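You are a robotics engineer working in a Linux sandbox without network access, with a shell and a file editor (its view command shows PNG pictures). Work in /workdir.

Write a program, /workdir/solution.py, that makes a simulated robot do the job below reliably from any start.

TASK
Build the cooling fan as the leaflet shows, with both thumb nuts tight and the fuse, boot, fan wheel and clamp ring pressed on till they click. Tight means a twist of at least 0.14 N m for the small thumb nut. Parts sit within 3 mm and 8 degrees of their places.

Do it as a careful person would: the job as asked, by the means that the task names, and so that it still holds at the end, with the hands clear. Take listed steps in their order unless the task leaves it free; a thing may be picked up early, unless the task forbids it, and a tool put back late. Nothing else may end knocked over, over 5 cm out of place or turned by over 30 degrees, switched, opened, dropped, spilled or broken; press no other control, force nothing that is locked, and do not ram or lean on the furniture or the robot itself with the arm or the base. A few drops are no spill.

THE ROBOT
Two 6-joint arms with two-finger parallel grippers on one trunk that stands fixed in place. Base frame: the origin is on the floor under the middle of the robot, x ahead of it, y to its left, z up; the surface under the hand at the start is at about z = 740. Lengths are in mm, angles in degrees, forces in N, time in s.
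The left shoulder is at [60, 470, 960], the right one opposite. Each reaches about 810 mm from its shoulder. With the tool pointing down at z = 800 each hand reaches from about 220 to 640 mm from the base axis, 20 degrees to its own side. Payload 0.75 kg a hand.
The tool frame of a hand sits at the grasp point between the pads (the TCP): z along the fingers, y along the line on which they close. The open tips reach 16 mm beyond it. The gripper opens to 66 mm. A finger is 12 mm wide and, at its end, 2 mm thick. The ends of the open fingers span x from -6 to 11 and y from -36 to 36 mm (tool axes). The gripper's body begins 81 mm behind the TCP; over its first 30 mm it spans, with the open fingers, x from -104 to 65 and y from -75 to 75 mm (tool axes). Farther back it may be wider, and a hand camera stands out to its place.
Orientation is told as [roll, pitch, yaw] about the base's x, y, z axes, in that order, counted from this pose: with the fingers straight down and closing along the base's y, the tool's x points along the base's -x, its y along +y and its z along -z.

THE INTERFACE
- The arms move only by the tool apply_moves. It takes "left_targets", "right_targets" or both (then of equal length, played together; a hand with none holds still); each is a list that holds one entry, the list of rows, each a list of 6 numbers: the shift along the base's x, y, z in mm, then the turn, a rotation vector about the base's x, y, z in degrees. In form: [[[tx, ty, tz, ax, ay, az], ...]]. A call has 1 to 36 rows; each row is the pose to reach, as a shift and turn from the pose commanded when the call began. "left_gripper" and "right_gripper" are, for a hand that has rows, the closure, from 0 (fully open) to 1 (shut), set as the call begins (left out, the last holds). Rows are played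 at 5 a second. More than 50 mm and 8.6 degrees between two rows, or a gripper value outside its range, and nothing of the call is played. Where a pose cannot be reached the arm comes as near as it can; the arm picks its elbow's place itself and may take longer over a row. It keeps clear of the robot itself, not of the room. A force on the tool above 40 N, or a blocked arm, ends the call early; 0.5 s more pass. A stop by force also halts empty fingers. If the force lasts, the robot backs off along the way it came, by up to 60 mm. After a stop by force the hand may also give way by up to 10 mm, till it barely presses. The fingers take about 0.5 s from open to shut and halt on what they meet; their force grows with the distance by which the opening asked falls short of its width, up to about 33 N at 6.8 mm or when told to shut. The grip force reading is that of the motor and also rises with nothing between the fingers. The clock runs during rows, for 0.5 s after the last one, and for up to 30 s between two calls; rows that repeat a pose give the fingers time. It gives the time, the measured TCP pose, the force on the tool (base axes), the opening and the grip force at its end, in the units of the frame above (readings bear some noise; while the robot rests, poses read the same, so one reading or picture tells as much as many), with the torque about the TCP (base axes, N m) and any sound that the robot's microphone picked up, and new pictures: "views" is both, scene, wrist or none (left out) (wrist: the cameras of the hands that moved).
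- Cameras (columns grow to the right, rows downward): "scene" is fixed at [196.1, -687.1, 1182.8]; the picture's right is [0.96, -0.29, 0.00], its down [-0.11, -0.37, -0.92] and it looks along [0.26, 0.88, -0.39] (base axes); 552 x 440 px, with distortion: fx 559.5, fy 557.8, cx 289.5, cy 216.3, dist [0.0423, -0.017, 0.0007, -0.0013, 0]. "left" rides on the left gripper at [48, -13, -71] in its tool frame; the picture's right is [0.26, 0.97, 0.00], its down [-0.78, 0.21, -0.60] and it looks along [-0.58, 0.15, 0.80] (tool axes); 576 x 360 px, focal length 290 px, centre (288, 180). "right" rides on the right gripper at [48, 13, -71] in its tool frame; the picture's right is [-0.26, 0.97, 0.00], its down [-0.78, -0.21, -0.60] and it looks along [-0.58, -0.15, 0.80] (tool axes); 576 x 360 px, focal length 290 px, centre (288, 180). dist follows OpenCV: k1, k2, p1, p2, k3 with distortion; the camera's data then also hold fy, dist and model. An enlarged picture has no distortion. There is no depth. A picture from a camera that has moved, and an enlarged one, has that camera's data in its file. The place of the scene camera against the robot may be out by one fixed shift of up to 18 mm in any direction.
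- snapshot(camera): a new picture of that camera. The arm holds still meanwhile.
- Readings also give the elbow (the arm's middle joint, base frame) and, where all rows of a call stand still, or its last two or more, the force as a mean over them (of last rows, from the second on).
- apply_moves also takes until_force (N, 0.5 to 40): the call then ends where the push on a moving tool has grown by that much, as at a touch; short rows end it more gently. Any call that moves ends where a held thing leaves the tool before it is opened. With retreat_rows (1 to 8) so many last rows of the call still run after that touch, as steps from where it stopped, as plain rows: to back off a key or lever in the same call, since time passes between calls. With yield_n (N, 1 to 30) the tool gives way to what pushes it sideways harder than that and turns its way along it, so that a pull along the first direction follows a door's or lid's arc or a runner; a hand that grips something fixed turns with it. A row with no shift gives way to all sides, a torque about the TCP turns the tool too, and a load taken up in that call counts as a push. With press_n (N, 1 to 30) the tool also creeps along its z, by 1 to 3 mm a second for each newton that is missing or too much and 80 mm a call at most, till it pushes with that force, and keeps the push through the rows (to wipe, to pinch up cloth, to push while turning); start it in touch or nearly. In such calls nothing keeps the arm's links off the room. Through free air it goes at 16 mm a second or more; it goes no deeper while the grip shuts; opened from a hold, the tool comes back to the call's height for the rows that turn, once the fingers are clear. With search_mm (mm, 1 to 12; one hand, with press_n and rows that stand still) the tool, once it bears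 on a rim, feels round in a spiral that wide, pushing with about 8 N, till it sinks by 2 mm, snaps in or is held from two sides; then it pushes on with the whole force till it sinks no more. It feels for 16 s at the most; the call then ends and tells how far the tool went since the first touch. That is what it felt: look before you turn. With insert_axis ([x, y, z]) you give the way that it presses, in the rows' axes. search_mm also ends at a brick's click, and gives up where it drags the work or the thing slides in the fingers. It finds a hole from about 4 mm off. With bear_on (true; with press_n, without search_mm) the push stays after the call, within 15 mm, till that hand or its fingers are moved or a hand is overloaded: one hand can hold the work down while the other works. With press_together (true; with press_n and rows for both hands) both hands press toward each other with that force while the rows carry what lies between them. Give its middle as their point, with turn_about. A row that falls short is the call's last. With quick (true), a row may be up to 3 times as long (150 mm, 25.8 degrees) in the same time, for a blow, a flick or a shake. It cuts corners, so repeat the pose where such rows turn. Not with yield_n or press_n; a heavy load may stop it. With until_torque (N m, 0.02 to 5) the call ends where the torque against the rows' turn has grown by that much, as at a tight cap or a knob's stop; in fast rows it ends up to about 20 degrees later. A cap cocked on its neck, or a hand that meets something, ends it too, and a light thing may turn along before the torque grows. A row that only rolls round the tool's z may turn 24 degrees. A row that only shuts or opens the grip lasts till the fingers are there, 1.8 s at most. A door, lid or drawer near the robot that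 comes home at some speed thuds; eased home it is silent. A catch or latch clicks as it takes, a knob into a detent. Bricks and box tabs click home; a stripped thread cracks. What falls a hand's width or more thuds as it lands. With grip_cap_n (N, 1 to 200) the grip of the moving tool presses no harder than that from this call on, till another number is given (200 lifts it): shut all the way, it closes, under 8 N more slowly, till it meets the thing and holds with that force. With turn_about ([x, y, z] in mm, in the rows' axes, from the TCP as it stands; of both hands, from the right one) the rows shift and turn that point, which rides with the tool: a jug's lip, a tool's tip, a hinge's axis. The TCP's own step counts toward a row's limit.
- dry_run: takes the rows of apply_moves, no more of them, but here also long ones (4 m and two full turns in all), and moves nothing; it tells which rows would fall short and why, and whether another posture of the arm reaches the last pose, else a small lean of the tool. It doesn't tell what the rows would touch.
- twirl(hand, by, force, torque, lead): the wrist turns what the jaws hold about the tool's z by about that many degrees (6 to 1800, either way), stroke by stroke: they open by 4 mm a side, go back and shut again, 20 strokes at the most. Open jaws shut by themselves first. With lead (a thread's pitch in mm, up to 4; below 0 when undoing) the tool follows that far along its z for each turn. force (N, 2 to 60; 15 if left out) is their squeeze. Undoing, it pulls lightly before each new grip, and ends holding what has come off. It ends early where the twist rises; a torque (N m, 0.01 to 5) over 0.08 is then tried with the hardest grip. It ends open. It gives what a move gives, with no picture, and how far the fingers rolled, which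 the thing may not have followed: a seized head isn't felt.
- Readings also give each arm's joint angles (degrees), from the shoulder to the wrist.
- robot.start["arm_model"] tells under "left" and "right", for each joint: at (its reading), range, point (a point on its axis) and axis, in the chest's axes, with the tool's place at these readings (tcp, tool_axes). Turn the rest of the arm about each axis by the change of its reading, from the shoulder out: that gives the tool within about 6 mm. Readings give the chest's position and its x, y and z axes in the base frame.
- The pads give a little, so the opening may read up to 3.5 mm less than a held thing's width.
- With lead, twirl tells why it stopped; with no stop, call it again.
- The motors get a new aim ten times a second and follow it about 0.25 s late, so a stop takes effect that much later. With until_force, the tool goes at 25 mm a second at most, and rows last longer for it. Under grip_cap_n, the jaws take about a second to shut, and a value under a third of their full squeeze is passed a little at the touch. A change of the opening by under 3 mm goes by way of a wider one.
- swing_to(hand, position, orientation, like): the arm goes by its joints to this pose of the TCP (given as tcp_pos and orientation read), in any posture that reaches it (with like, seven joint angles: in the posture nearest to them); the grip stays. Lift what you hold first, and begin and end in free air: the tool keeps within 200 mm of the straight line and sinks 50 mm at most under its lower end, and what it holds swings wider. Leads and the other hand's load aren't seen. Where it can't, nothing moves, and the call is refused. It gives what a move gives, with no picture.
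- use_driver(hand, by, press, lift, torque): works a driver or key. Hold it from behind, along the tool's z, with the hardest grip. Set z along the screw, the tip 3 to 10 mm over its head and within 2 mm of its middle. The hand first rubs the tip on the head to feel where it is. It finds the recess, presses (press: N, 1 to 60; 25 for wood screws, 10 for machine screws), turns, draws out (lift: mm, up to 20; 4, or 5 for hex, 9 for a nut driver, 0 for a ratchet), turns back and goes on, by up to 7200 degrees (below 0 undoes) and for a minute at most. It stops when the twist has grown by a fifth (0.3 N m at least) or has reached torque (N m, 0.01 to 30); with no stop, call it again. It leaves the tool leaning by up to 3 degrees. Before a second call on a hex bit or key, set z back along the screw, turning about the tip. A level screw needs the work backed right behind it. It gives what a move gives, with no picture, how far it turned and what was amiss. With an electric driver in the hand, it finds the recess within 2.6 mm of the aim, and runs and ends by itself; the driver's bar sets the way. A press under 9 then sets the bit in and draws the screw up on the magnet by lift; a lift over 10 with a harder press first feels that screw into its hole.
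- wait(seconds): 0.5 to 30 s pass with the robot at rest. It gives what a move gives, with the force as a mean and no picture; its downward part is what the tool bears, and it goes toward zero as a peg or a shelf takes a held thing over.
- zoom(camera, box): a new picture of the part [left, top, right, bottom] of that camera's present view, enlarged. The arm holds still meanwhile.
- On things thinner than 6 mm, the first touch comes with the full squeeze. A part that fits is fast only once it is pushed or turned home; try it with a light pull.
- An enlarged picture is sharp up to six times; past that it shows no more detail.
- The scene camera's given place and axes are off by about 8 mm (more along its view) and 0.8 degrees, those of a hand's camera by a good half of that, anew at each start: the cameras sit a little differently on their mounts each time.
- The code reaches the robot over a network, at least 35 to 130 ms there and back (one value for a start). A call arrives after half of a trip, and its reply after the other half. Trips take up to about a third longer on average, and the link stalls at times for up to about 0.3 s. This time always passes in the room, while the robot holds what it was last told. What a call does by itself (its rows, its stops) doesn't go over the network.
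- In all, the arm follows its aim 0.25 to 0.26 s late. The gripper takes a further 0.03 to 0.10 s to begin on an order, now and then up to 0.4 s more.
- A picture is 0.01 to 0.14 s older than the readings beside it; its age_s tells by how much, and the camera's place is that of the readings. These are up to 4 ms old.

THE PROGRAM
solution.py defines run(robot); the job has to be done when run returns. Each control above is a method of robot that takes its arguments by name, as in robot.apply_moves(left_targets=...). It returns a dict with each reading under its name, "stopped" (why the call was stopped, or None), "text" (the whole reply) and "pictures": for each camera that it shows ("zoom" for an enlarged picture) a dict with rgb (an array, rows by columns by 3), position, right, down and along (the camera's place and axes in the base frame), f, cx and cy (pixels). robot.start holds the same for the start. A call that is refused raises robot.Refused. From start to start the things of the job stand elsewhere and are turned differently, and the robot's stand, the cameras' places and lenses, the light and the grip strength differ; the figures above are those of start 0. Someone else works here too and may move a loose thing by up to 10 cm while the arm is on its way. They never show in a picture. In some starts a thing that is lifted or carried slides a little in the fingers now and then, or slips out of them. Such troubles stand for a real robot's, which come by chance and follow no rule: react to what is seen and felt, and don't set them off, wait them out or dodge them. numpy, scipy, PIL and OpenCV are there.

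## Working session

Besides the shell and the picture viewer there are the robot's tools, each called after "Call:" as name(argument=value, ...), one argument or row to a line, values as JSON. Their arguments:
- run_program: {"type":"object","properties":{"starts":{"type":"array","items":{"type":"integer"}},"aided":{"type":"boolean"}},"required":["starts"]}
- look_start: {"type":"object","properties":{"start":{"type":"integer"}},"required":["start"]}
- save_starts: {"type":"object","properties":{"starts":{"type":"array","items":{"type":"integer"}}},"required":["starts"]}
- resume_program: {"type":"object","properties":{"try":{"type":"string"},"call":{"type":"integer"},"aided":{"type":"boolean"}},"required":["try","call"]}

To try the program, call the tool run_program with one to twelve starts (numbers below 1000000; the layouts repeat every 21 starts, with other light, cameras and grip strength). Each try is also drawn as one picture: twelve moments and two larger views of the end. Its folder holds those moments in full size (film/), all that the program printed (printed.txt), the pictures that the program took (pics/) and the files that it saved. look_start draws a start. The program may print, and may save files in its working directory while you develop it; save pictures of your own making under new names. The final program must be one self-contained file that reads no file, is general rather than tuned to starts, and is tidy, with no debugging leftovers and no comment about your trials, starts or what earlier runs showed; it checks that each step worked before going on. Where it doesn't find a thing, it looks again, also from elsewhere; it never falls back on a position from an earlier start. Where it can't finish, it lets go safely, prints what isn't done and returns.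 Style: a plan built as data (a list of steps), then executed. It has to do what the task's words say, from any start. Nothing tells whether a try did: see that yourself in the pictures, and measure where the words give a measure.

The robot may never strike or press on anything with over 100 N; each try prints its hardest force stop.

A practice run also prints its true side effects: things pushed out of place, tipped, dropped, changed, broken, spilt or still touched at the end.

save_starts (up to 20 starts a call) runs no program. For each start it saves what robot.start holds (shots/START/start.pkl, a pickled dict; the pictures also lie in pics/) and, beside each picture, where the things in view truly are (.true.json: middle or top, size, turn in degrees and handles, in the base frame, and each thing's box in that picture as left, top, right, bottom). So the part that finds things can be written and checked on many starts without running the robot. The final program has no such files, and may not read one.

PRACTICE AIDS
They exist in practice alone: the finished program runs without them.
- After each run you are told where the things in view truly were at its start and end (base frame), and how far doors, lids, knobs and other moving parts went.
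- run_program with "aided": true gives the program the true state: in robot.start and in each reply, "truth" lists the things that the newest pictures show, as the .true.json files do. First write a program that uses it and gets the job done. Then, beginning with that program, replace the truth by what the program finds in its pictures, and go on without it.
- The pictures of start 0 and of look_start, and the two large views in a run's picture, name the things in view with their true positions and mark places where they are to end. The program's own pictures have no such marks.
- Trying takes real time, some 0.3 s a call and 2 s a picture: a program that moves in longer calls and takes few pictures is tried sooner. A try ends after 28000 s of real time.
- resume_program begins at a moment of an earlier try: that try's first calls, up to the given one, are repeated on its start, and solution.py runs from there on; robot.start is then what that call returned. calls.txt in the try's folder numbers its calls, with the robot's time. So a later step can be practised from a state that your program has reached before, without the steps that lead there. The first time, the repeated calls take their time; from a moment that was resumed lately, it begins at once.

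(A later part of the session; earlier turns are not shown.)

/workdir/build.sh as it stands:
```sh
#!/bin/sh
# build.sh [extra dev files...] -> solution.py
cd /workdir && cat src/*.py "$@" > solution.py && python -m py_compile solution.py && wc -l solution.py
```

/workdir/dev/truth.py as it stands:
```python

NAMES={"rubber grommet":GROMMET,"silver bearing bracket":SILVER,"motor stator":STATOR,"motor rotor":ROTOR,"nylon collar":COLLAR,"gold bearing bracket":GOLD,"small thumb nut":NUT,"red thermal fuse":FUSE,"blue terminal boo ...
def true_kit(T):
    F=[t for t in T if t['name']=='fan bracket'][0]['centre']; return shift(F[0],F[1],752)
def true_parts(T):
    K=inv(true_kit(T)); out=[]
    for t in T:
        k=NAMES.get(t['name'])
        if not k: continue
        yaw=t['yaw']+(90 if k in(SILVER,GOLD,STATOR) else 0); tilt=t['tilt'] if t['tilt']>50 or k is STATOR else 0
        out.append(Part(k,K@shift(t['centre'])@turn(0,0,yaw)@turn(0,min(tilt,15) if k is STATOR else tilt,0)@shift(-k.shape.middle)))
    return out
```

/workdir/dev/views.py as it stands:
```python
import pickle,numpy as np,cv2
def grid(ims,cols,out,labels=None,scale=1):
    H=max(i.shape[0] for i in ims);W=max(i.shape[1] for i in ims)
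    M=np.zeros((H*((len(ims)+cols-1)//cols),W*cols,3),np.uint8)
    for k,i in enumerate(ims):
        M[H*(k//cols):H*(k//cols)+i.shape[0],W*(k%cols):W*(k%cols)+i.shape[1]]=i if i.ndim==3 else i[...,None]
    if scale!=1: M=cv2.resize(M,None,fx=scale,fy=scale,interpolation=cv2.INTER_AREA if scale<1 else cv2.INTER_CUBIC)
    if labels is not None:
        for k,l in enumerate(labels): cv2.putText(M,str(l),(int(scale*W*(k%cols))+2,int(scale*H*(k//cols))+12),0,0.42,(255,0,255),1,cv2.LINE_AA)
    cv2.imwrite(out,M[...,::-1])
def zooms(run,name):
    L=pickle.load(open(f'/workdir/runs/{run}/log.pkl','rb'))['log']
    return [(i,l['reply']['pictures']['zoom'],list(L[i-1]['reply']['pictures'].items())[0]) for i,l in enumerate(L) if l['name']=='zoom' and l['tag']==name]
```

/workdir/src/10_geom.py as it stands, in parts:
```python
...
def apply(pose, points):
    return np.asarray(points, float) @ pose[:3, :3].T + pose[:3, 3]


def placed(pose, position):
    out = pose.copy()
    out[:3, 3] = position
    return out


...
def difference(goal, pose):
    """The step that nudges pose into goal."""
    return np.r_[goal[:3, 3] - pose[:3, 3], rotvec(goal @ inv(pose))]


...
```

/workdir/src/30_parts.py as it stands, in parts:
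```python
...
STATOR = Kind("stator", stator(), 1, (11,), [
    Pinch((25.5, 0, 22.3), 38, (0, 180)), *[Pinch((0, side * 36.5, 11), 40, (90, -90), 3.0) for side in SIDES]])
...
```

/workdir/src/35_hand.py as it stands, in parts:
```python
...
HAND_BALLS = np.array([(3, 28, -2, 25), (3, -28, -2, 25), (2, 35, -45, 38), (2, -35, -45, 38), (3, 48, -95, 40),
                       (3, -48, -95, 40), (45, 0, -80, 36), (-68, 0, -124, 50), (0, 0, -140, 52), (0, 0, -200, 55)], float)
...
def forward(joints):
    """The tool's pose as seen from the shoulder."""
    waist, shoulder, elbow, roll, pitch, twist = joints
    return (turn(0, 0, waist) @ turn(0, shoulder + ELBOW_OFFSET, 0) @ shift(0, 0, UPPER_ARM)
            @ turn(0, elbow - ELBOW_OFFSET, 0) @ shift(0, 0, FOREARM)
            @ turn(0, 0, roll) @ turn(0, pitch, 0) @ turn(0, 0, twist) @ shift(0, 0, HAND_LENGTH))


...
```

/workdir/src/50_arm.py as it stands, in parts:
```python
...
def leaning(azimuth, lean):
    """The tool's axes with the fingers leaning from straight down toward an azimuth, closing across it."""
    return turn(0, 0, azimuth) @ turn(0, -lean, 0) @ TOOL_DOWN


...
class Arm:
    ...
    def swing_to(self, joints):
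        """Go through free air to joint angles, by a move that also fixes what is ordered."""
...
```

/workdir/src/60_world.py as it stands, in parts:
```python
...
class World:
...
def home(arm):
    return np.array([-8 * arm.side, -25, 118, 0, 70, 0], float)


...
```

Call:
run_program(
  starts=[0,7],
  aided=true,
)

```text
start 0: the program ran to its end; ended at 316 s after 285 calls; force stops 0; side effects: none; picture: runs/020_start0/film.png
truly, at the start (base frame, mm): rubber grommet middle [341.0, 375.0, 745.0], turned -12.0 degrees; rubber grommet middle [273.0, 372.0, 745.0], turned -56.0 degrees; silver bearing bracket middle [404.0, 267.0, 758.0], turned -134.0 degrees; motor stator middle [570.0, 418.0, 765.0], turned -119.0 degrees; motor rotor middle [619.0, 202.0, 793.0], turned 175.0 degrees; nylon collar middle [487.0, 434.0, 744.0], turned 128.0 degrees; gold bearing bracket middle [406.0, 97.0, 762.0], turned 75.0 degrees; small thumb nut middle [326.0, -149.0, 749.0], turned -47.0 degrees; small thumb nut middle [587.0, -55.0, 761.0], turned -121.0 degrees; red thermal fuse middle [404.0, -228.0, 748.0], turned -15.0 degrees; blue terminal boot middle [613.0, 32.0, 760.0], turned 100.0 degrees; fan wheel middle [511.0, -193.0, 761.0], turned -176.0 degrees; clamp ring middle [300.0, -5.0, 744.0], turned 11.0 degrees; fan bracket middle [512.0, 110.0, 794.0], turned -90.0 degrees; fan job board middle [505.0, 110.0, 752.0], turned -90.0 degrees; fan leaflet middle [753.0, 138.0, 873.0], turned -90.0 degrees
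truly, at the end (base frame, mm): rubber grommet middle [500.0, 78.0, 775.0], turned 54.0 degrees; silver bearing bracket middle [500.0, 110.0, 786.0], turned 90.0 degrees; motor stator middle [517.0, 110.0, 803.0], turned -90.0 degrees; motor rotor middle [500.0, 110.0, 823.0], turned 179.0 degrees; nylon collar middle [487.0, 434.0, 744.0], turned 128.0 degrees; gold bearing bracket middle [406.0, 97.0, 762.0], turned 75.0 degrees; small thumb nut middle [326.0, -149.0, 749.0], turned -47.0 degrees; small thumb nut middle [587.0, -55.0, 761.0], turned -121.0 degrees; red thermal fuse middle [404.0, -228.0, 748.0], turned -15.0 degrees; blue terminal boot middle [613.0, 32.0, 760.0], turned 100.0 degrees; fan wheel middle [511.0, -193.0, 761.0], turned -176.0 degrees; clamp ring middle [300.0, -5.0, 744.0], turned 11.0 degrees; fan bracket middle [512.0, 110.0, 794.0], turned -90.0 degrees; fan job board middle [505.0, 110.0, 752.0], turned -90.0 degrees; fan leaflet middle [753.0, 138.0, 873.0], turned -90.0 degrees
(f"there is no way to take the {kind.name}")
<run_path>.Trouble: there is no way to take the collar

start 7: the program ran to its end; ended at 224 s after 217 calls; force stops 0; side effects: none; picture: runs/020_start7/film.png
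truly, at the start (base frame, mm): rubber grommet middle [442.0, 192.0, 757.0], turned 92.0 degrees; rubber grommet middle [485.0, 141.0, 757.0], turned 31.0 degrees; silver bearing bracket middle [605.0, 312.0, 754.0], turned 108.0 degrees; motor stator middle [399.0, 78.0, 762.0], turned 74.0 degrees; motor rotor middle [606.0, 220.0, 793.0], turned 97.0 degrees; nylon collar middle [333.0, -55.0, 744.0], turned -137.0 degrees; gold bearing bracket middle [436.0, -190.0, 762.0], turned 88.0 degrees; small thumb nut middle [507.0, -265.0, 761.0], turned 131.0 degrees; small thumb nut middle [477.0, -135.0, 761.0], turned -178.0 degrees; red thermal fuse middle [434.0, -267.0, 760.0], turned -176.0 degrees; blue terminal boot middle [579.0, -90.0, 760.0], turned -24.0 degrees; fan wheel middle [645.0, -252.0, 772.0], turned -126.0 degrees; clamp ring middle [320.0, 14.0, 744.0], turned 105.0 degrees; fan bracket middle [562.0, 10.0, 794.0], turned -90.0 degrees; fan job board middle [555.0, 10.0, 752.0], turned -90.0 degrees
truly, at the end (base frame, mm): rubber grommet middle [550.0, 42.0, 775.0], turned 48.0 degrees; rubber grommet middle [550.0, -22.0, 775.0], turned 79.0 degrees; silver bearing bracket middle [550.0, 10.0, 786.0], turned 90.0 degrees; motor stator middle [272.0, 125.0, 758.0], turned 60.0 degrees; motor rotor middle [606.0, 220.0, 793.0], turned 97.0 degrees; nylon collar middle [333.0, -55.0, 744.0], turned -137.0 degrees; gold bearing bracket middle [436.0, -190.0, 762.0], turned 88.0 degrees; small thumb nut middle [507.0, -265.0, 761.0], turned 131.0 degrees; small thumb nut middle [477.0, -135.0, 761.0], turned -178.0 degrees; red thermal fuse middle [434.0, -267.0, 760.0], turned -176.0 degrees; blue terminal boot middle [579.0, -90.0,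 760.0], turned -24.0 degrees; fan wheel middle [645.0, -252.0, 772.0], turned -126.0 degrees; clamp ring middle [320.0, 14.0, 744.0], turned 105.0 degrees; fan job board middle [555.0, 10.0, 752.0], turned -90.0 degrees; fan bracket middle [562.0, 10.0, 794.0], turned -90.0 degrees
lf.reply['stopped'] or 'out of reach'}")
<run_path>.Stopped: the left arm was stopped: out of reach
```

```bash
cd /workdir; grep -E "PLAN|SEATED|CHECKP|BASE|TEXT" runs/020_start0/log.txt | cut -c1-170; grep -v bearings runs/020_start7/log.txt | cut -c1-250 | sed -n '/CHECKPOINT 3/,$p' | head -50
```

```text
[31 40 29] CHECKPOINT 0 call 31
[31 40 29] PLAN grommet [-171.  265.   -7.] left (0, 0, 6.5) az -14 lean 0 -> [-12.  32.  18.] az -30 lean 0 [-36.  52.  59.  -1.  69.  -4.]
[84 88 75] SEATED [-0.12 -0.1   0.41 -0.2  -1.52  0.46]
[85 91 75] CHECKPOINT 1 call 85
[85 91 76] PLAN grommet [-239.  262.   -7.] left (0, 0, 6.5) az 149 lean 15 -> [-12. -32.  18.] az -105 lean 15 [ -36.   55.   54.  -17.   65. -102.]
[136 143 122] SEATED [ 0.31 -0.16  0.59  1.02  0.12 -0.44]
[137 145 122] CHECKPOINT 2 call 137
[137 145 123] PLAN silver bracket [-108.  157.    6.] left (0, 0, 6.7) az 46 lean 5 -> [-12.   0.  28.] az -90 lean 5 [-38.  52.  56.  -5.  68.  55.]
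[183 195 179] SEATED [ 0.36  0.16  0.21  0.01 -1.36 -0.24]
[184 198 180] CHECKPOINT 3 call 184
[184 198 180] PLAN stator [ 58. 308.  13.] left (25.5, 0, 22.3) az -33 lean 0 -> [-12.   0.  40.] az 0 lean 15 [-41.  48.  60.  10.  61. -43.]
[235 251 236] SEATED [-0.99 -1.   30.32 -0.12  5.75 -0.15]
[236 255 237] CHECKPOINT 4 call 236
[236 255 237] PLAN rotor [107.  92.  41.] left (0, 0, 70) az -30 lean 15 -> [-12.   0.  30.] az -30 lean 15 [-40.  39.  71.   2.  55.  -9.]
[283 298 283] SEATED [ 0.07 -0.44 -0.12 -0.45  0.14 -0.06]
[284 300 283] CHECKPOINT 5 call 284
[285 316 305] CHECKPOINT 5 call 285
[183 183 175] CHECKPOINT 3 call 183
[183 183 177] PLAN stator [-163.   68.   10.] left (25.5, 0, 22.3) az 164 lean 6 -> [-284.  111.    6.] az -29 lean 1 [-61.  25. 112.   1.  41. -30.]
[184 188 180]   travel right [  8. -25. 118.   0.  70.   0.] True
[185 191 182]   travel left [-49.  44.  67.  -3.  72. -31.] True
[188 192 184]  refit o021 stator sc 0.69 sh 1.00 gr -0.9 [-146.49   63.02    1.67] tilt [-4.2  0.5] yaw 163.9 moved [-0.56 -0.08  1.95  0.61 -0.37 -0.01]
[189 194 185]     glide [-167.15   68.42   52.6 ] miss [ 1.11  2.66 -2.22  0.25 -0.08  0.3 ] F [-3.2  4.7  1.1]
[191 195 187]  refit o022 stator sc 0.68 sh 0.92 gr -1.3 [-146.69   63.12    1.68] tilt [-4.4  0.3] yaw 163.9 moved [-0.2   0.1   0.01  0.16 -0.18  0.  ]
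[192 197 187]     glide [-168.14   68.71   38.08] miss [ 0.88 -1.64  3.1  -0.18 -0.14  0.23] F [ 0.2 -0.4  1.6]
[193 198 188]     edge [-173.5   70.3   21.4] [ 0.2  0.1 -0.1] p0 F [0 0 2] 51.7
[194 199 190]   grip 0.0 -> 37.6 23.9 moved [ 0.1   0.19 -0.09  0.03  0.1  -0.  ]
[195 201 192]     glide [-168.86   68.93   65.83] miss [-1.2   1.33 -7.89  0.72  0.71 -0.06] F [ 1.7 -1.6 -7.6]
[198 202 195]  refit o023 stator sc 0.75 sh 0.81 gr -0.2 [-147.74   64.77   24.57] tilt [-3.7 -0.7] yaw 163.9 moved [ 0.34  0.23 -1.17  0.36  0.02  0.17]
[198 202 195]   TRUTH motor stator [-164.   69.   35.] 74.0 4 [12. 57.]
[199 206 198]   travel left [-61.  21. 112.   1.  45. -30.] True
[200 207 199]     glide [-307.05  124.     39.07] miss [-2.09 -1.03  0.45 -0.46  0.07  0.03] F [ 1.1 -0.2 -0.5]
[201 208 200]     edge [-284.   111.1    7.1] [ 0.  -0.3 -0. ] p0 F [ 0  0 -1] 37.6
[202 209 200]     edge [-283.2  110.6    6. ] [-0.1 -0.6  0.1] p0 F [ 1 -1  2] 37.6
[203 210 201]     edge [-282.8  110.5    5.8] [-0.2 -0.7 -0. ] p0 F [1 1 3] 37.6
[204 210 202]     edge [-282.8  110.6    5.4] [-0.3 -0.4 -0.2] p2 F [1 0 4] 37.6
[206 213 204]   grip 44.6 -> 44.7 0.1 moved [-0.   0.1 -0.  -0.  -0.   0. ]
[207 215 204]     glide [-306.79  124.76   77.44] miss [ 1.36 -2.61  3.25 -0.26 -0.19  0.07] F [ 0.7 -0.5 -4.3]
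[210 216 206]  refit o024 stator sc 0.32 sh 0.94 gr 0.2 [-274.83  106.25    6.57] tilt [-9.5  5.5] yaw 149.7 moved [ 7.93 -4.4   0.84 -0.02 -0.1  -0.29]
[210 216 206]   TRUTH motor stator [-290.  115.    6.] 60.0 11 [-20.  33.]
[211 218 207] CHECKPOINT 3 call 211
[211 218 207] PLAN stator [-291.  116.   15.] left (0, 36.5, 11) az 41 lean 31 -> [-12.   0.  40.] az -90 lean 30 [ -33.   59.   46.  -28.   59. -111.]
[212 220 208]   travel left [-77.  39.  86.  29.  73.  28.] True
[215 221 210]  refit o025 stator sc 0.35 sh 0.61 gr -0.8 [-274.98  104.65    5.61] tilt [-9.3  5.7] yaw 148.3 moved [-0.16 -1.59 -0.96  0.07  0.08 -1.38]
[216 222 210]    TEXT apply_moves ["left hand out of reach, approached as far as the arm can: row 1 (row 1: the arm would meet the robot's body; short by 12.0 mm and 1.0 degrees)"]
[216 222 210] Traceback (most recent call last):
  File "solution.py", line 1717, in run
    m=plan_move(w,p,w.base@shift(at),rise); pick(w,p,m); logtruth(k)
                                            ~~~~^^^^^^^
  File "solution.py", line 1461, in pick
    arm.glide(backed(tool(), 18), width=move.opening)
    ~~~~~~~~~^^^^^^^^^^^^^^^^^^^^^^^^^^^^^^^^^^^^^^^^
  File "solution.py", line 1633, in <lambda>
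    g=lambda *a,**k: w(f,*a,**k)
                     ~^^^^^^^^^^
  File "solution.py", line 1664, in _
    f(arm,goal,*a,**k); log('    glide',goal[:3,3],'miss',difference(arm.pose,goal),'F',arm.force)
    ~^^^^^^^^^^^^^^^^^
  File "solution.py", line 982, in glide
    self.trace(line_to(self.pose, goal, stride), width, touching)
    ~~~~~~~~~~^^^^^^^^^^^^^^^^^^^^^^^^^^^^^^^^^^^^^^^^^^^^^^^^^^^
  File "solution.py", line 979, in trace
    self.follow(self.joints_for(poses), width, touching, **options)
    ~~~~~~~~~~~^^^^^^^^^^^^^^^^^^^^^^^^^^^^^^^^^^^^^^^^^^^^^^^^^^^^
  File "solution.py", line 1633, in <lambda>
    g=lambda *a,**k: w(f,*a,**k)
                     ~^^^^^^^^^^
```

```bash
cd /workdir; grep -v bearings runs/020_start0/log.txt | cut -c1-170 | sed -n '/CHECKPOINT 3/,/CHECKPOINT 4/p' | tail -36; cat ov.py
```

```text
[198 215 195]   grip 0.0 -> 37.6 33.2 moved [ 0.6  -0.09  0.79 -0.2   0.22 -0.2 ]
[199 216 197]     glide [ 67.97 311.37  70.51] miss [-2.86  0.29 -6.48 -0.09  1.08 -0.34] F [ 1.   0.  -8.5]
[202 218 199]  refit o024 stator sc 0.70 sh 0.72 gr 1.4 [ 41.74 313.85  26.02] tilt [ 1.9 14.8] yaw -28.3 moved [-0.19 -0.31 -1.53 -0.26  0.73 -0.04]
[202 218 199]   TRUTH motor stator [ 55. 308.  39.] -119.0 15 [ 7. 72.]
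[203 224 204]   travel left [-41.  44.  56.   9.  69. -41.] True
[204 228 207]   travel right [ 32.  41.  64.  40.  62. -74.] True
[209 229 210]  refit o025 stator sc 0.54 sh 0.84 gr 3.4 [-15.11  -1.87 105.12] tilt [-0.4  0.7] yaw 0.6 moved [ 1.49  0.12 -1.12  0.41  0.32  0.42]
[210 230 211]     edge [-14.3   1.4  97.8] [ 0.4 -0.3  0.3] p0 F [-7  6 -3] 37.6
[211 231 212]     edge [-13.1   0.6  91.6] [ 0.4 -0.3  0.2] p0 F [-6  6 -3] 37.6
[212 232 212]     edge [-12.4   0.2  91.5] [ 0.3 -0.5  0.2] p0 F [-3  2 -2] 37.6
[213 233 213]     edge [-12.3  -0.6  86.9] [ 0.2 -0.4  0.1] p2 F [-5  4 -3] 37.6
[216 234 215]  refit o026 stator sc 0.53 sh 0.81 gr 1.2 [-12.65  -0.45  86.76] tilt [-0.5 -0.4] yaw -0.2 moved [ 0.29  0.01  0.55  0.03 -0.08 -0.26]
[217 236 216]     edge [-12.5  -0.5  86.6] [ 0.3 -0.5  0.3] p0 F [ 1 -2  0] 37.6
[218 236 217]     edge [-11.5   0.2  85.3] [ 0.6 -0.6  0.4] p0 F [-7  6 -3] 37.6
[219 237 218]     edge [-11.4  -0.9  85.1] [ 0.4 -0.8  0. ] p0 F [ 0 -1  0] 37.6
[220 238 219]     edge [-12.4   0.3  80.7] [ 0.6 -0.6  0.2] p2 F [ 1 -2 -1] 37.6
[221 239 220]     edge [-12.4  -0.2  78.5] [ 0.7 -0.6  0.2] p0 F [-2  2 -1] 37.6
[222 240 221]     edge [-12.6   0.3  75.2] [ 0.5 -0.   0.1] p0 F [-7  4 -3] 37.6
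[223 241 222]     edge [-10.6  -1.6  70. ] [-0.1 -0.6 -0.1] p0 F [-1 -1  2] 37.6
[224 242 223]     edge [-9.3 -1.3 66.6] [-0.3 -1.2  0.1] p0 F [ 2 -3  8] 37.8
[225 242 224]     edge [-9.  -1.5 66.2] [-0.4 -1.5  0.1] p0 F [ 0 -1 13] 37.6
[226 243 225]     edge [-9.2 -1.4 66.1] [-0.4 -1.4  0.1] p2 F [-8  6 11] 37.6
[227 244 226]     edge [-9.2 -1.7 66.3] [-0.2 -1.2  0.1] p3 F [-8  7 13] 37.6
[228 245 228]     edge [-9.1 -1.7 66.1] [-0.2 -1.2  0.1] p6 F [-5  3 16] 37.6
[230 248 231]   grip 44.6 -> 44.6 0.0 moved [ 0.02  0.    0.    0.1  -0.    0.03]
[231 250 231]     glide [  7.97  -1.46 147.07] miss [ 1.71 -0.97  0.51 -0.07 -0.12  0.18] F [ 1.4 -0.9 -3.7]
[235 251 234]  refit o027 stator sc 0.18 sh 0.96 gr -3.8 [-8.52 -2.32 36.08] tilt [-0.7  0.7] yaw -1.0 moved [ 3.48 -2.32 -3.92 -0.66 -0.71 -1.03]
[235 251 234]  refit o028 stator sc 0.19 sh 0.98 gr -3.7 [-14.36  -1.    46.21] tilt [ 5.3 -3.1] yaw 2.5 moved [-2.36 -1.    6.21  3.25  5.26  2.36]
[235 251 234]  refit o029 stator sc 0.24 sh 0.98 gr 9.6 [-13.46  -0.39  53.13] tilt [2.4 1.5] yaw 0.2 moved [-1.46 -0.39 13.13 -1.46  2.43  0.27]
[235 251 235]  refit o030 stator sc 0.24 sh 0.98 gr 6.9 [-13.44  -1.22  53.11] tilt [1.9 2. ] yaw 0.3 moved [-1.44 -1.22 13.11 -2.03  1.91  0.3 ]
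[235 251 235]  refit o031 stator sc 0.67 sh 1.00 gr -0.6 [-12.98  -1.    70.31] tilt [5.7 0.1] yaw -0.2 moved [-0.98 -1.   30.31 -0.14  5.74 -0.16]
[235 251 235]  refit o032 stator sc 0.67 sh 1.00 gr -0.6 [-12.99  -1.    70.31] tilt [5.7 0.1] yaw -0.2 moved [-0.99 -1.   30.31 -0.13  5.74 -0.16]
[235 251 236]  refit o033 stator sc 0.67 sh 1.00 gr -0.6 [-12.99  -1.    70.32] tilt [5.7 0.1] yaw -0.2 moved [-0.99 -1.   30.32 -0.12  5.75 -0.15]
[235 251 236] SEATED [-0.99 -1.   30.32 -0.12  5.75 -0.15]
[235 251 236]   TRUTH motor stator [ 5. -1. 79.] -90.0 6 [ 56. 102.]
[236 255 237] CHECKPOINT 4 call 236
import sys,glob,cv2,numpy as np
sys.path.insert(0,'/workdir/dev')
from views import grid
run=glob.glob('/workdir/runs/'+sys.argv[1]+'*')[0]; ims=[];lab=[]
for n in sys.argv[2:]:
    f=glob.glob(f'{run}/pics/*{int(n[1:]):03d}_*.png')[0] if n[0]=='p' else glob.glob(f'{run}/o/{int(n):03d}_*.jpg')[0]
    im=cv2.imread(f)[...,::-1]
    for k in range(0,im.shape[1],576): ims.append(im[:,k:k+576]); lab.append(n)
grid(ims,min(3,len(ims)) if len(ims)<10 else 4,'/tmp/a.png',lab,.8 if len(ims)<10 else .62)
```

```bash
cd /workdir; python ov.py 020_start0 25 26 31
```

```text
(no output)
```

View /tmp/a.png

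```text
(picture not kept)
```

```bash
cd /workdir
cd dev; python - <<'EOF'
import pickle,numpy as np
np.set_printoptions(precision=2,suppress=True,linewidth=200)
def recs(f):
    f=open(f,'rb'); out=[]
    while True:
        try: out.append(pickle.load(f))
        except EOFError: return out
for run in ('020_start0','020_start7'):
    R=recs(f'../runs/{run}/rec.pkl'); print(run,[r['fr'] for r in R if r['arm']=='left'][-1])
    S=[r for r in R if len(r['path'])==1 and r['arm']=='left']
    for j in range(6):
        w=np.array([r['path'][0][j]-r['q0'][j] for r in S]); a=np.array([r['q1'][j]-r['q0'][j] for r in S]); s0=np.array([r['s0'][j] for r in S]); st=np.array([np.abs(r['strain']).max() for r in S])
        ok=(st==0)&(abs(w)>.08); rev=np.sign(w)!=np.sign(s0)
        e=(a-w)*np.sign(w)
        print(j,'same n%d mean %.2f sd %.2f'%((ok&~rev).sum(),e[ok&~rev].mean(),e[ok&~rev].std()),' rev n%d mean %.2f sd %.2f'%((ok&rev).sum(),e[ok&rev].mean(),e[ok&rev].std()),' still sd %.2f'%a[(st==0)&(abs(w)<.01)].std())
R=recs('../runs/020_start0/rec.pkl')
for r in R:
    if 210<=r['n']<=224: print(r['n'],'w',r['path'][-1]-r['q0'],'do',r['o1']-r['o0'],'dq',r['q1']-r['q0'],'lag',r['o1']-r['q1'])
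EOF
```

```text
020_start0 [0.14 0.76 0.4  0.1  0.21 0.12]
0 same n6 mean 0.04 sd 0.13  rev n1 mean -0.19 sd 0.00  still sd 0.04
1 same n44 mean -0.09 sd 0.22  rev n1 mean -0.48 sd 0.00  still sd 0.09
2 same n35 mean -0.23 sd 0.40  rev n0 mean nan sd nan  still sd 0.12
3 same n38 mean -0.03 sd 0.20  rev n19 mean -0.05 sd 0.25  still sd 0.08
4 same n58 mean -0.18 sd 0.29  rev n14 mean -0.03 sd 0.24  still sd 0.19
5 same n30 mean -0.06 sd 0.19  rev n14 mean -0.06 sd 0.17  still sd 0.06
020_start7 [0.11 0.76 0.45 0.19 0.12 0.12]
0 same n5 mean -0.11 sd 0.04  rev n1 mean -0.11 sd 0.00  still sd 0.03
1 same n41 mean -0.09 sd 0.18  rev n0 mean nan sd nan  still sd 0.06
2 same n14 mean -0.21 sd 0.18  rev n1 mean 0.33 sd 0.00  still sd 0.15
3 same n31 mean -0.14 sd 0.25  rev n12 mean -0.02 sd 0.22  still sd 0.12
4 same n36 mean -0.14 sd 0.28  rev n12 mean -0.12 sd 0.25  still sd 0.07
5 same n39 mean -0.14 sd 0.28  rev n13 mean -0.22 sd 0.37  still sd 0.26
210 w [ 0.    0.54  0.    0.13 -0.92  0.06] do [ 0.    0.67 -0.    0.01 -0.46 -0.04] dq [ 0.01  0.66 -0.02  0.02 -0.65  0.  ] lag [-0.08 -0.67 -0.96  0.34 -0.27  0.09]
211 w [ 0.    0.    0.14  0.09 -0.49  0.04] do [ 0.01  0.    0.23 -0.02 -0.23 -0.02] dq [ 0.   -0.02  0.06  0.06 -0.26 -0.03] lag [-0.07 -0.65 -0.79  0.25 -0.23  0.1 ]
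212 w [ 0.    0.    0.12  0.05 -0.37  0.04] do [ 0.    0.38  0.17  0.01 -0.13 -0.02] dq [-0.03  0.34  0.27 -0.03 -0.66 -0.11] lag [-0.04 -0.61 -0.9   0.29  0.3   0.18]
216 w [ 0.    0.04  0.    0.26  0.   -0.56] do [ 0.    0.08 -0.    0.19  0.   -0.93] dq [ 0.01  0.01  0.02  0.02 -0.02 -0.48] lag [-0.05 -0.61 -0.86  0.45  0.2  -0.26]
217 w [ 0.    0.04  0.    0.2   0.   -0.18] do [ 0.    0.04 -0.    0.2   0.   -0.2 ] dq [-0.01  0.26 -0.23  0.34  0.12 -0.24] lag [-0.05 -0.83 -0.63  0.32  0.08 -0.22]
218 w [ 0.    0.    0.48 -0.13 -0.57  0.25] do [ 0.    0.    0.48 -0.31 -0.76  0.41] dq [-0.08 -0.03  0.11  0.   -0.35  0.3 ] lag [ 0.03 -0.8  -0.26  0.01 -0.33 -0.1 ]
219 w [ 0.    0.    0.46  0.1  -0.08 -0.1 ] do [ 0.    0.45  0.21  0.37  0.15 -0.26] dq [-0.02  0.05  0.74  0.18 -0.56 -0.31] lag [ 0.06 -0.41 -0.79  0.21  0.37 -0.05]
220 w [ 0.    0.26  0.    0.   -0.27  0.07] do [ 0.    0.06 -0.    0.   -0.73  0.09] dq [-0.08  0.28 -0.1   0.11 -0.1  -0.15] lag [ 0.13 -0.63 -0.7   0.1  -0.25  0.19]
221 w [ 0.33  0.04  0.   -0.79 -0.13  0.5 ] do [ 0.4   0.04 -0.   -0.76 -0.01  0.28] dq [ 0.28  0.35 -0.06 -0.72 -0.09  0.52] lag [ 0.25 -0.94 -0.63  0.05 -0.17 -0.04]
222 w [ 0.    0.    1.8   0.2  -2.45 -0.32] do [-0.04  0.    1.8   0.45 -2.4  -0.53] dq [ 0.03  0.16  0.78  0.01 -1.77 -0.11] lag [ 0.18 -1.09  0.39  0.49 -0.8  -0.47]
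223 w [ 0.    0.    1.77  0.21 -1.77 -0.36] do [ 0.    0.01  0.75  0.04 -1.09 -0.17] dq [-0.05 -0.16  1.03  0.57 -1.4  -0.62] lag [ 0.24 -0.92  0.11 -0.04 -0.5  -0.02]
224 w [ 0.    0.    1.74 -0.08 -1.59 -0.15] do [-0.03  0.01  1.01  0.08 -1.21 -0.39] dq [-0.04 -0.17  0.44  0.18 -0.55 -0.16] lag [ 0.25 -0.74  0.68 -0.14 -1.16 -0.25]<stdin>:15: RuntimeWarning: Mean of empty slice.
numpy/_core/_methods.py:144: RuntimeWarning: invalid value encountered in scalar divide
  ret = ret.dtype.type(ret / rcount)
numpy/_core/_methods.py:222: RuntimeWarning: Degrees of freedom <= 0 for slice
  ret = _var(a, axis=axis, dtype=dtype, out=out, ddof=ddof,
numpy/_core/_methods.py:180: RuntimeWarning: invalid value encountered in divide
  arrmean = um.true_divide(arrmean, div, out=arrmean,
numpy/_core/_methods.py:214: RuntimeWarning: invalid value encountered in scalar divide
  ret = ret.dtype.type(ret / rcount)
```

```bash
cd /workdir; cat > dev/x3.py <<'EOF'

import pickle
def run(robot):
    w=World(robot); a=w.arms[0]; a.swing_to(home(a)); w.arms[1].swing_to(home(w.arms[1])); out=[]
    here=a.stand@forward(a.ordered)
    for z in (750,800,900):
      for y in (-100,0,100,200,300):
        for az,lean in ((-60,0),(0,0),(30,0),(120,0),(-150,0),(0,30),(-60,30),(40,30)):
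            R=leaning(az,lean); xs=list(range(380,60,-10))
            try:
                r=robot.dry_run(left_targets=[[difference(placed(R,(x,y,z)),here).tolist() for x in xs]]); out.append((z,y,az,lean,r['text']))
            except robot.Refused as e: out.append((z,y,az,lean,'REF '+str(e)))
    pickle.dump(out,open('probe.pkl','wb'))
EOF
./build.sh dev/x3.py
```

```text
1604 solution.py
```

Call:
run_program(
  starts=[7],
  aided=true,
)

```text
start 7: the program ran to its end; ended at 13 s after 122 calls; force stops 0; side effects: none; picture: runs/021_start7/film.png
truly, at the start (base frame, mm): rubber grommet middle [442.0, 192.0, 757.0], turned 92.0 degrees; rubber grommet middle [485.0, 141.0, 757.0], turned 31.0 degrees; silver bearing bracket middle [605.0, 312.0, 754.0], turned 108.0 degrees; motor stator middle [399.0, 78.0, 762.0], turned 74.0 degrees; motor rotor middle [606.0, 220.0, 793.0], turned 97.0 degrees; nylon collar middle [333.0, -55.0, 744.0], turned -137.0 degrees; gold bearing bracket middle [436.0, -190.0, 762.0], turned 88.0 degrees; small thumb nut middle [507.0, -265.0, 761.0], turned 131.0 degrees; small thumb nut middle [477.0, -135.0, 761.0], turned -178.0 degrees; red thermal fuse middle [434.0, -267.0, 760.0], turned -176.0 degrees; blue terminal boot middle [579.0, -90.0, 760.0], turned -24.0 degrees; fan wheel middle [645.0, -252.0, 772.0], turned -126.0 degrees; clamp ring middle [320.0, 14.0, 744.0], turned 105.0 degrees; fan bracket middle [562.0, 10.0, 794.0], turned -90.0 degrees; fan job board middle [555.0, 10.0, 752.0], turned -90.0 degrees
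truly, at the end (base frame, mm): rubber grommet middle [442.0, 192.0, 757.0], turned 92.0 degrees; rubber grommet middle [485.0, 141.0, 757.0], turned 31.0 degrees; silver bearing bracket middle [605.0, 312.0, 754.0], turned 108.0 degrees; motor stator middle [399.0, 78.0, 762.0], turned 74.0 degrees; motor rotor middle [606.0, 220.0, 793.0], turned 97.0 degrees; nylon collar middle [333.0, -55.0, 744.0], turned -137.0 degrees; gold bearing bracket middle [436.0, -190.0, 762.0], turned 88.0 degrees; small thumb nut middle [507.0, -265.0, 761.0], turned 131.0 degrees; small thumb nut middle [477.0, -135.0, 761.0], turned -178.0 degrees; red thermal fuse middle [434.0, -267.0, 760.0], turned -176.0 degrees; blue terminal boot middle [579.0, -90.0, 760.0], turned -24.0 degrees; fan wheel middle [645.0, -252.0, 772.0], turned -126.0 degrees; clamp ring middle [320.0, 14.0, 744.0], turned 105.0 degrees
```

```bash
cd /workdir; python - <<'EOF'
import pickle,re
P=pickle.load(open('runs/021_start7/probe.pkl','rb'))
print(P[10][4][:700])
for i in range(0,len(P),8):
    row=[]
    for z,y,az,lean,t in P[i:i+8]:
        m=re.search(r"rows? (\d+)[^:;]*: the arm would meet ([^;]*)",t); row.append('%4s'%(390-10*int(m[1]) if m else '-'))
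    print(z,y,*row)
EOF
```

```text
left hand would fall short: row 17, 18, 19, 20, 21, 22, 23, 24, 25, 26, 27, 28, 29, 30, 31, 32 (row 17: the arm would meet the robot's body; short by 12.0 mm and 0.0 degrees; no clear posture reaches the last pose from here)
750 -100    -    -    -    -    -    -  270    -
750 0  240  240  220    -  220  270  270  270
750 100  240  240  220    -  220  270  270  270
750 200  240  230  220  240  220  270  270  270
750 300  240  230  220  240  220  270  270  270
800 -100    -    -    -    -    -    -  250    -
800 0  230  190  210    -  220  260  250  250
800 100  230  190  210    -  220  260  250  250
800 200  230  190  210  230  220  260  250  250
800 300  230  190  210  230  220  260  250  250
900 -100    -    -    -    -    -    -    -    -
900 0    -    -    -    -    -    -    -    -
900 100    -    -    -    -    -    -    -    -
900 200    -    -    -    -    -    -    -    -
900 300    -    -    -    -    -    -    -    -
```

```bash
cd /workdir/dev; python - <<'EOF'
from lib import *
import pickle,re
P=pickle.load(open('../runs/021_start7/probe.pkl','rb')); D=[]
for z,y,az,lean,t in P:
    m=re.search(r"rows? (\d+)[^:;(]*: the arm would meet ([^;]*)",t)
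    if m and y==200: D.append((z,az,lean,390-10*int(m[1])))
best=[]
for X in range(140,215,5):
  for Z in range(770,880,5):
    lim=[]
    for z,az,lean,x0 in D:
        for x in range(380,60,-2):
            c=apply(placed(leaning(az,lean),(x,200,z)),HAND_BALLS[:,:3])
            if (np.hypot(np.maximum(c[:,0]-X,0),np.maximum(c[:,2]-Z,0))-HAND_BALLS[:,3]).min()<0: break
        lim.append(x-x0)
    lim=np.array(lim)
    if lim.min()>=4: best.append((lim.mean(),X,Z,lim))
for b in sorted(best,key=lambda b:b[0])[:4]: print(b)
EOF
```

```text
(np.float64(15.25), 180, 820, array([14, 28, 32, 10, 12, 24, 14, 16,  8, 20, 16,  6,  4, 22,  4, 14]))
(np.float64(16.25), 175, 830, array([14, 24, 28, 12, 36, 18, 10, 14, 10, 20, 18,  8,  4, 24,  4, 16]))
(np.float64(17.0), 185, 815, array([14, 32, 36, 12, 18, 28, 18, 20,  8, 22, 16,  6,  4, 20,  6, 12]))
(np.float64(17.75), 175, 835, array([16, 24, 28, 12, 44, 18, 10, 14, 12, 22, 20, 10,  6, 26,  4, 18]))
```

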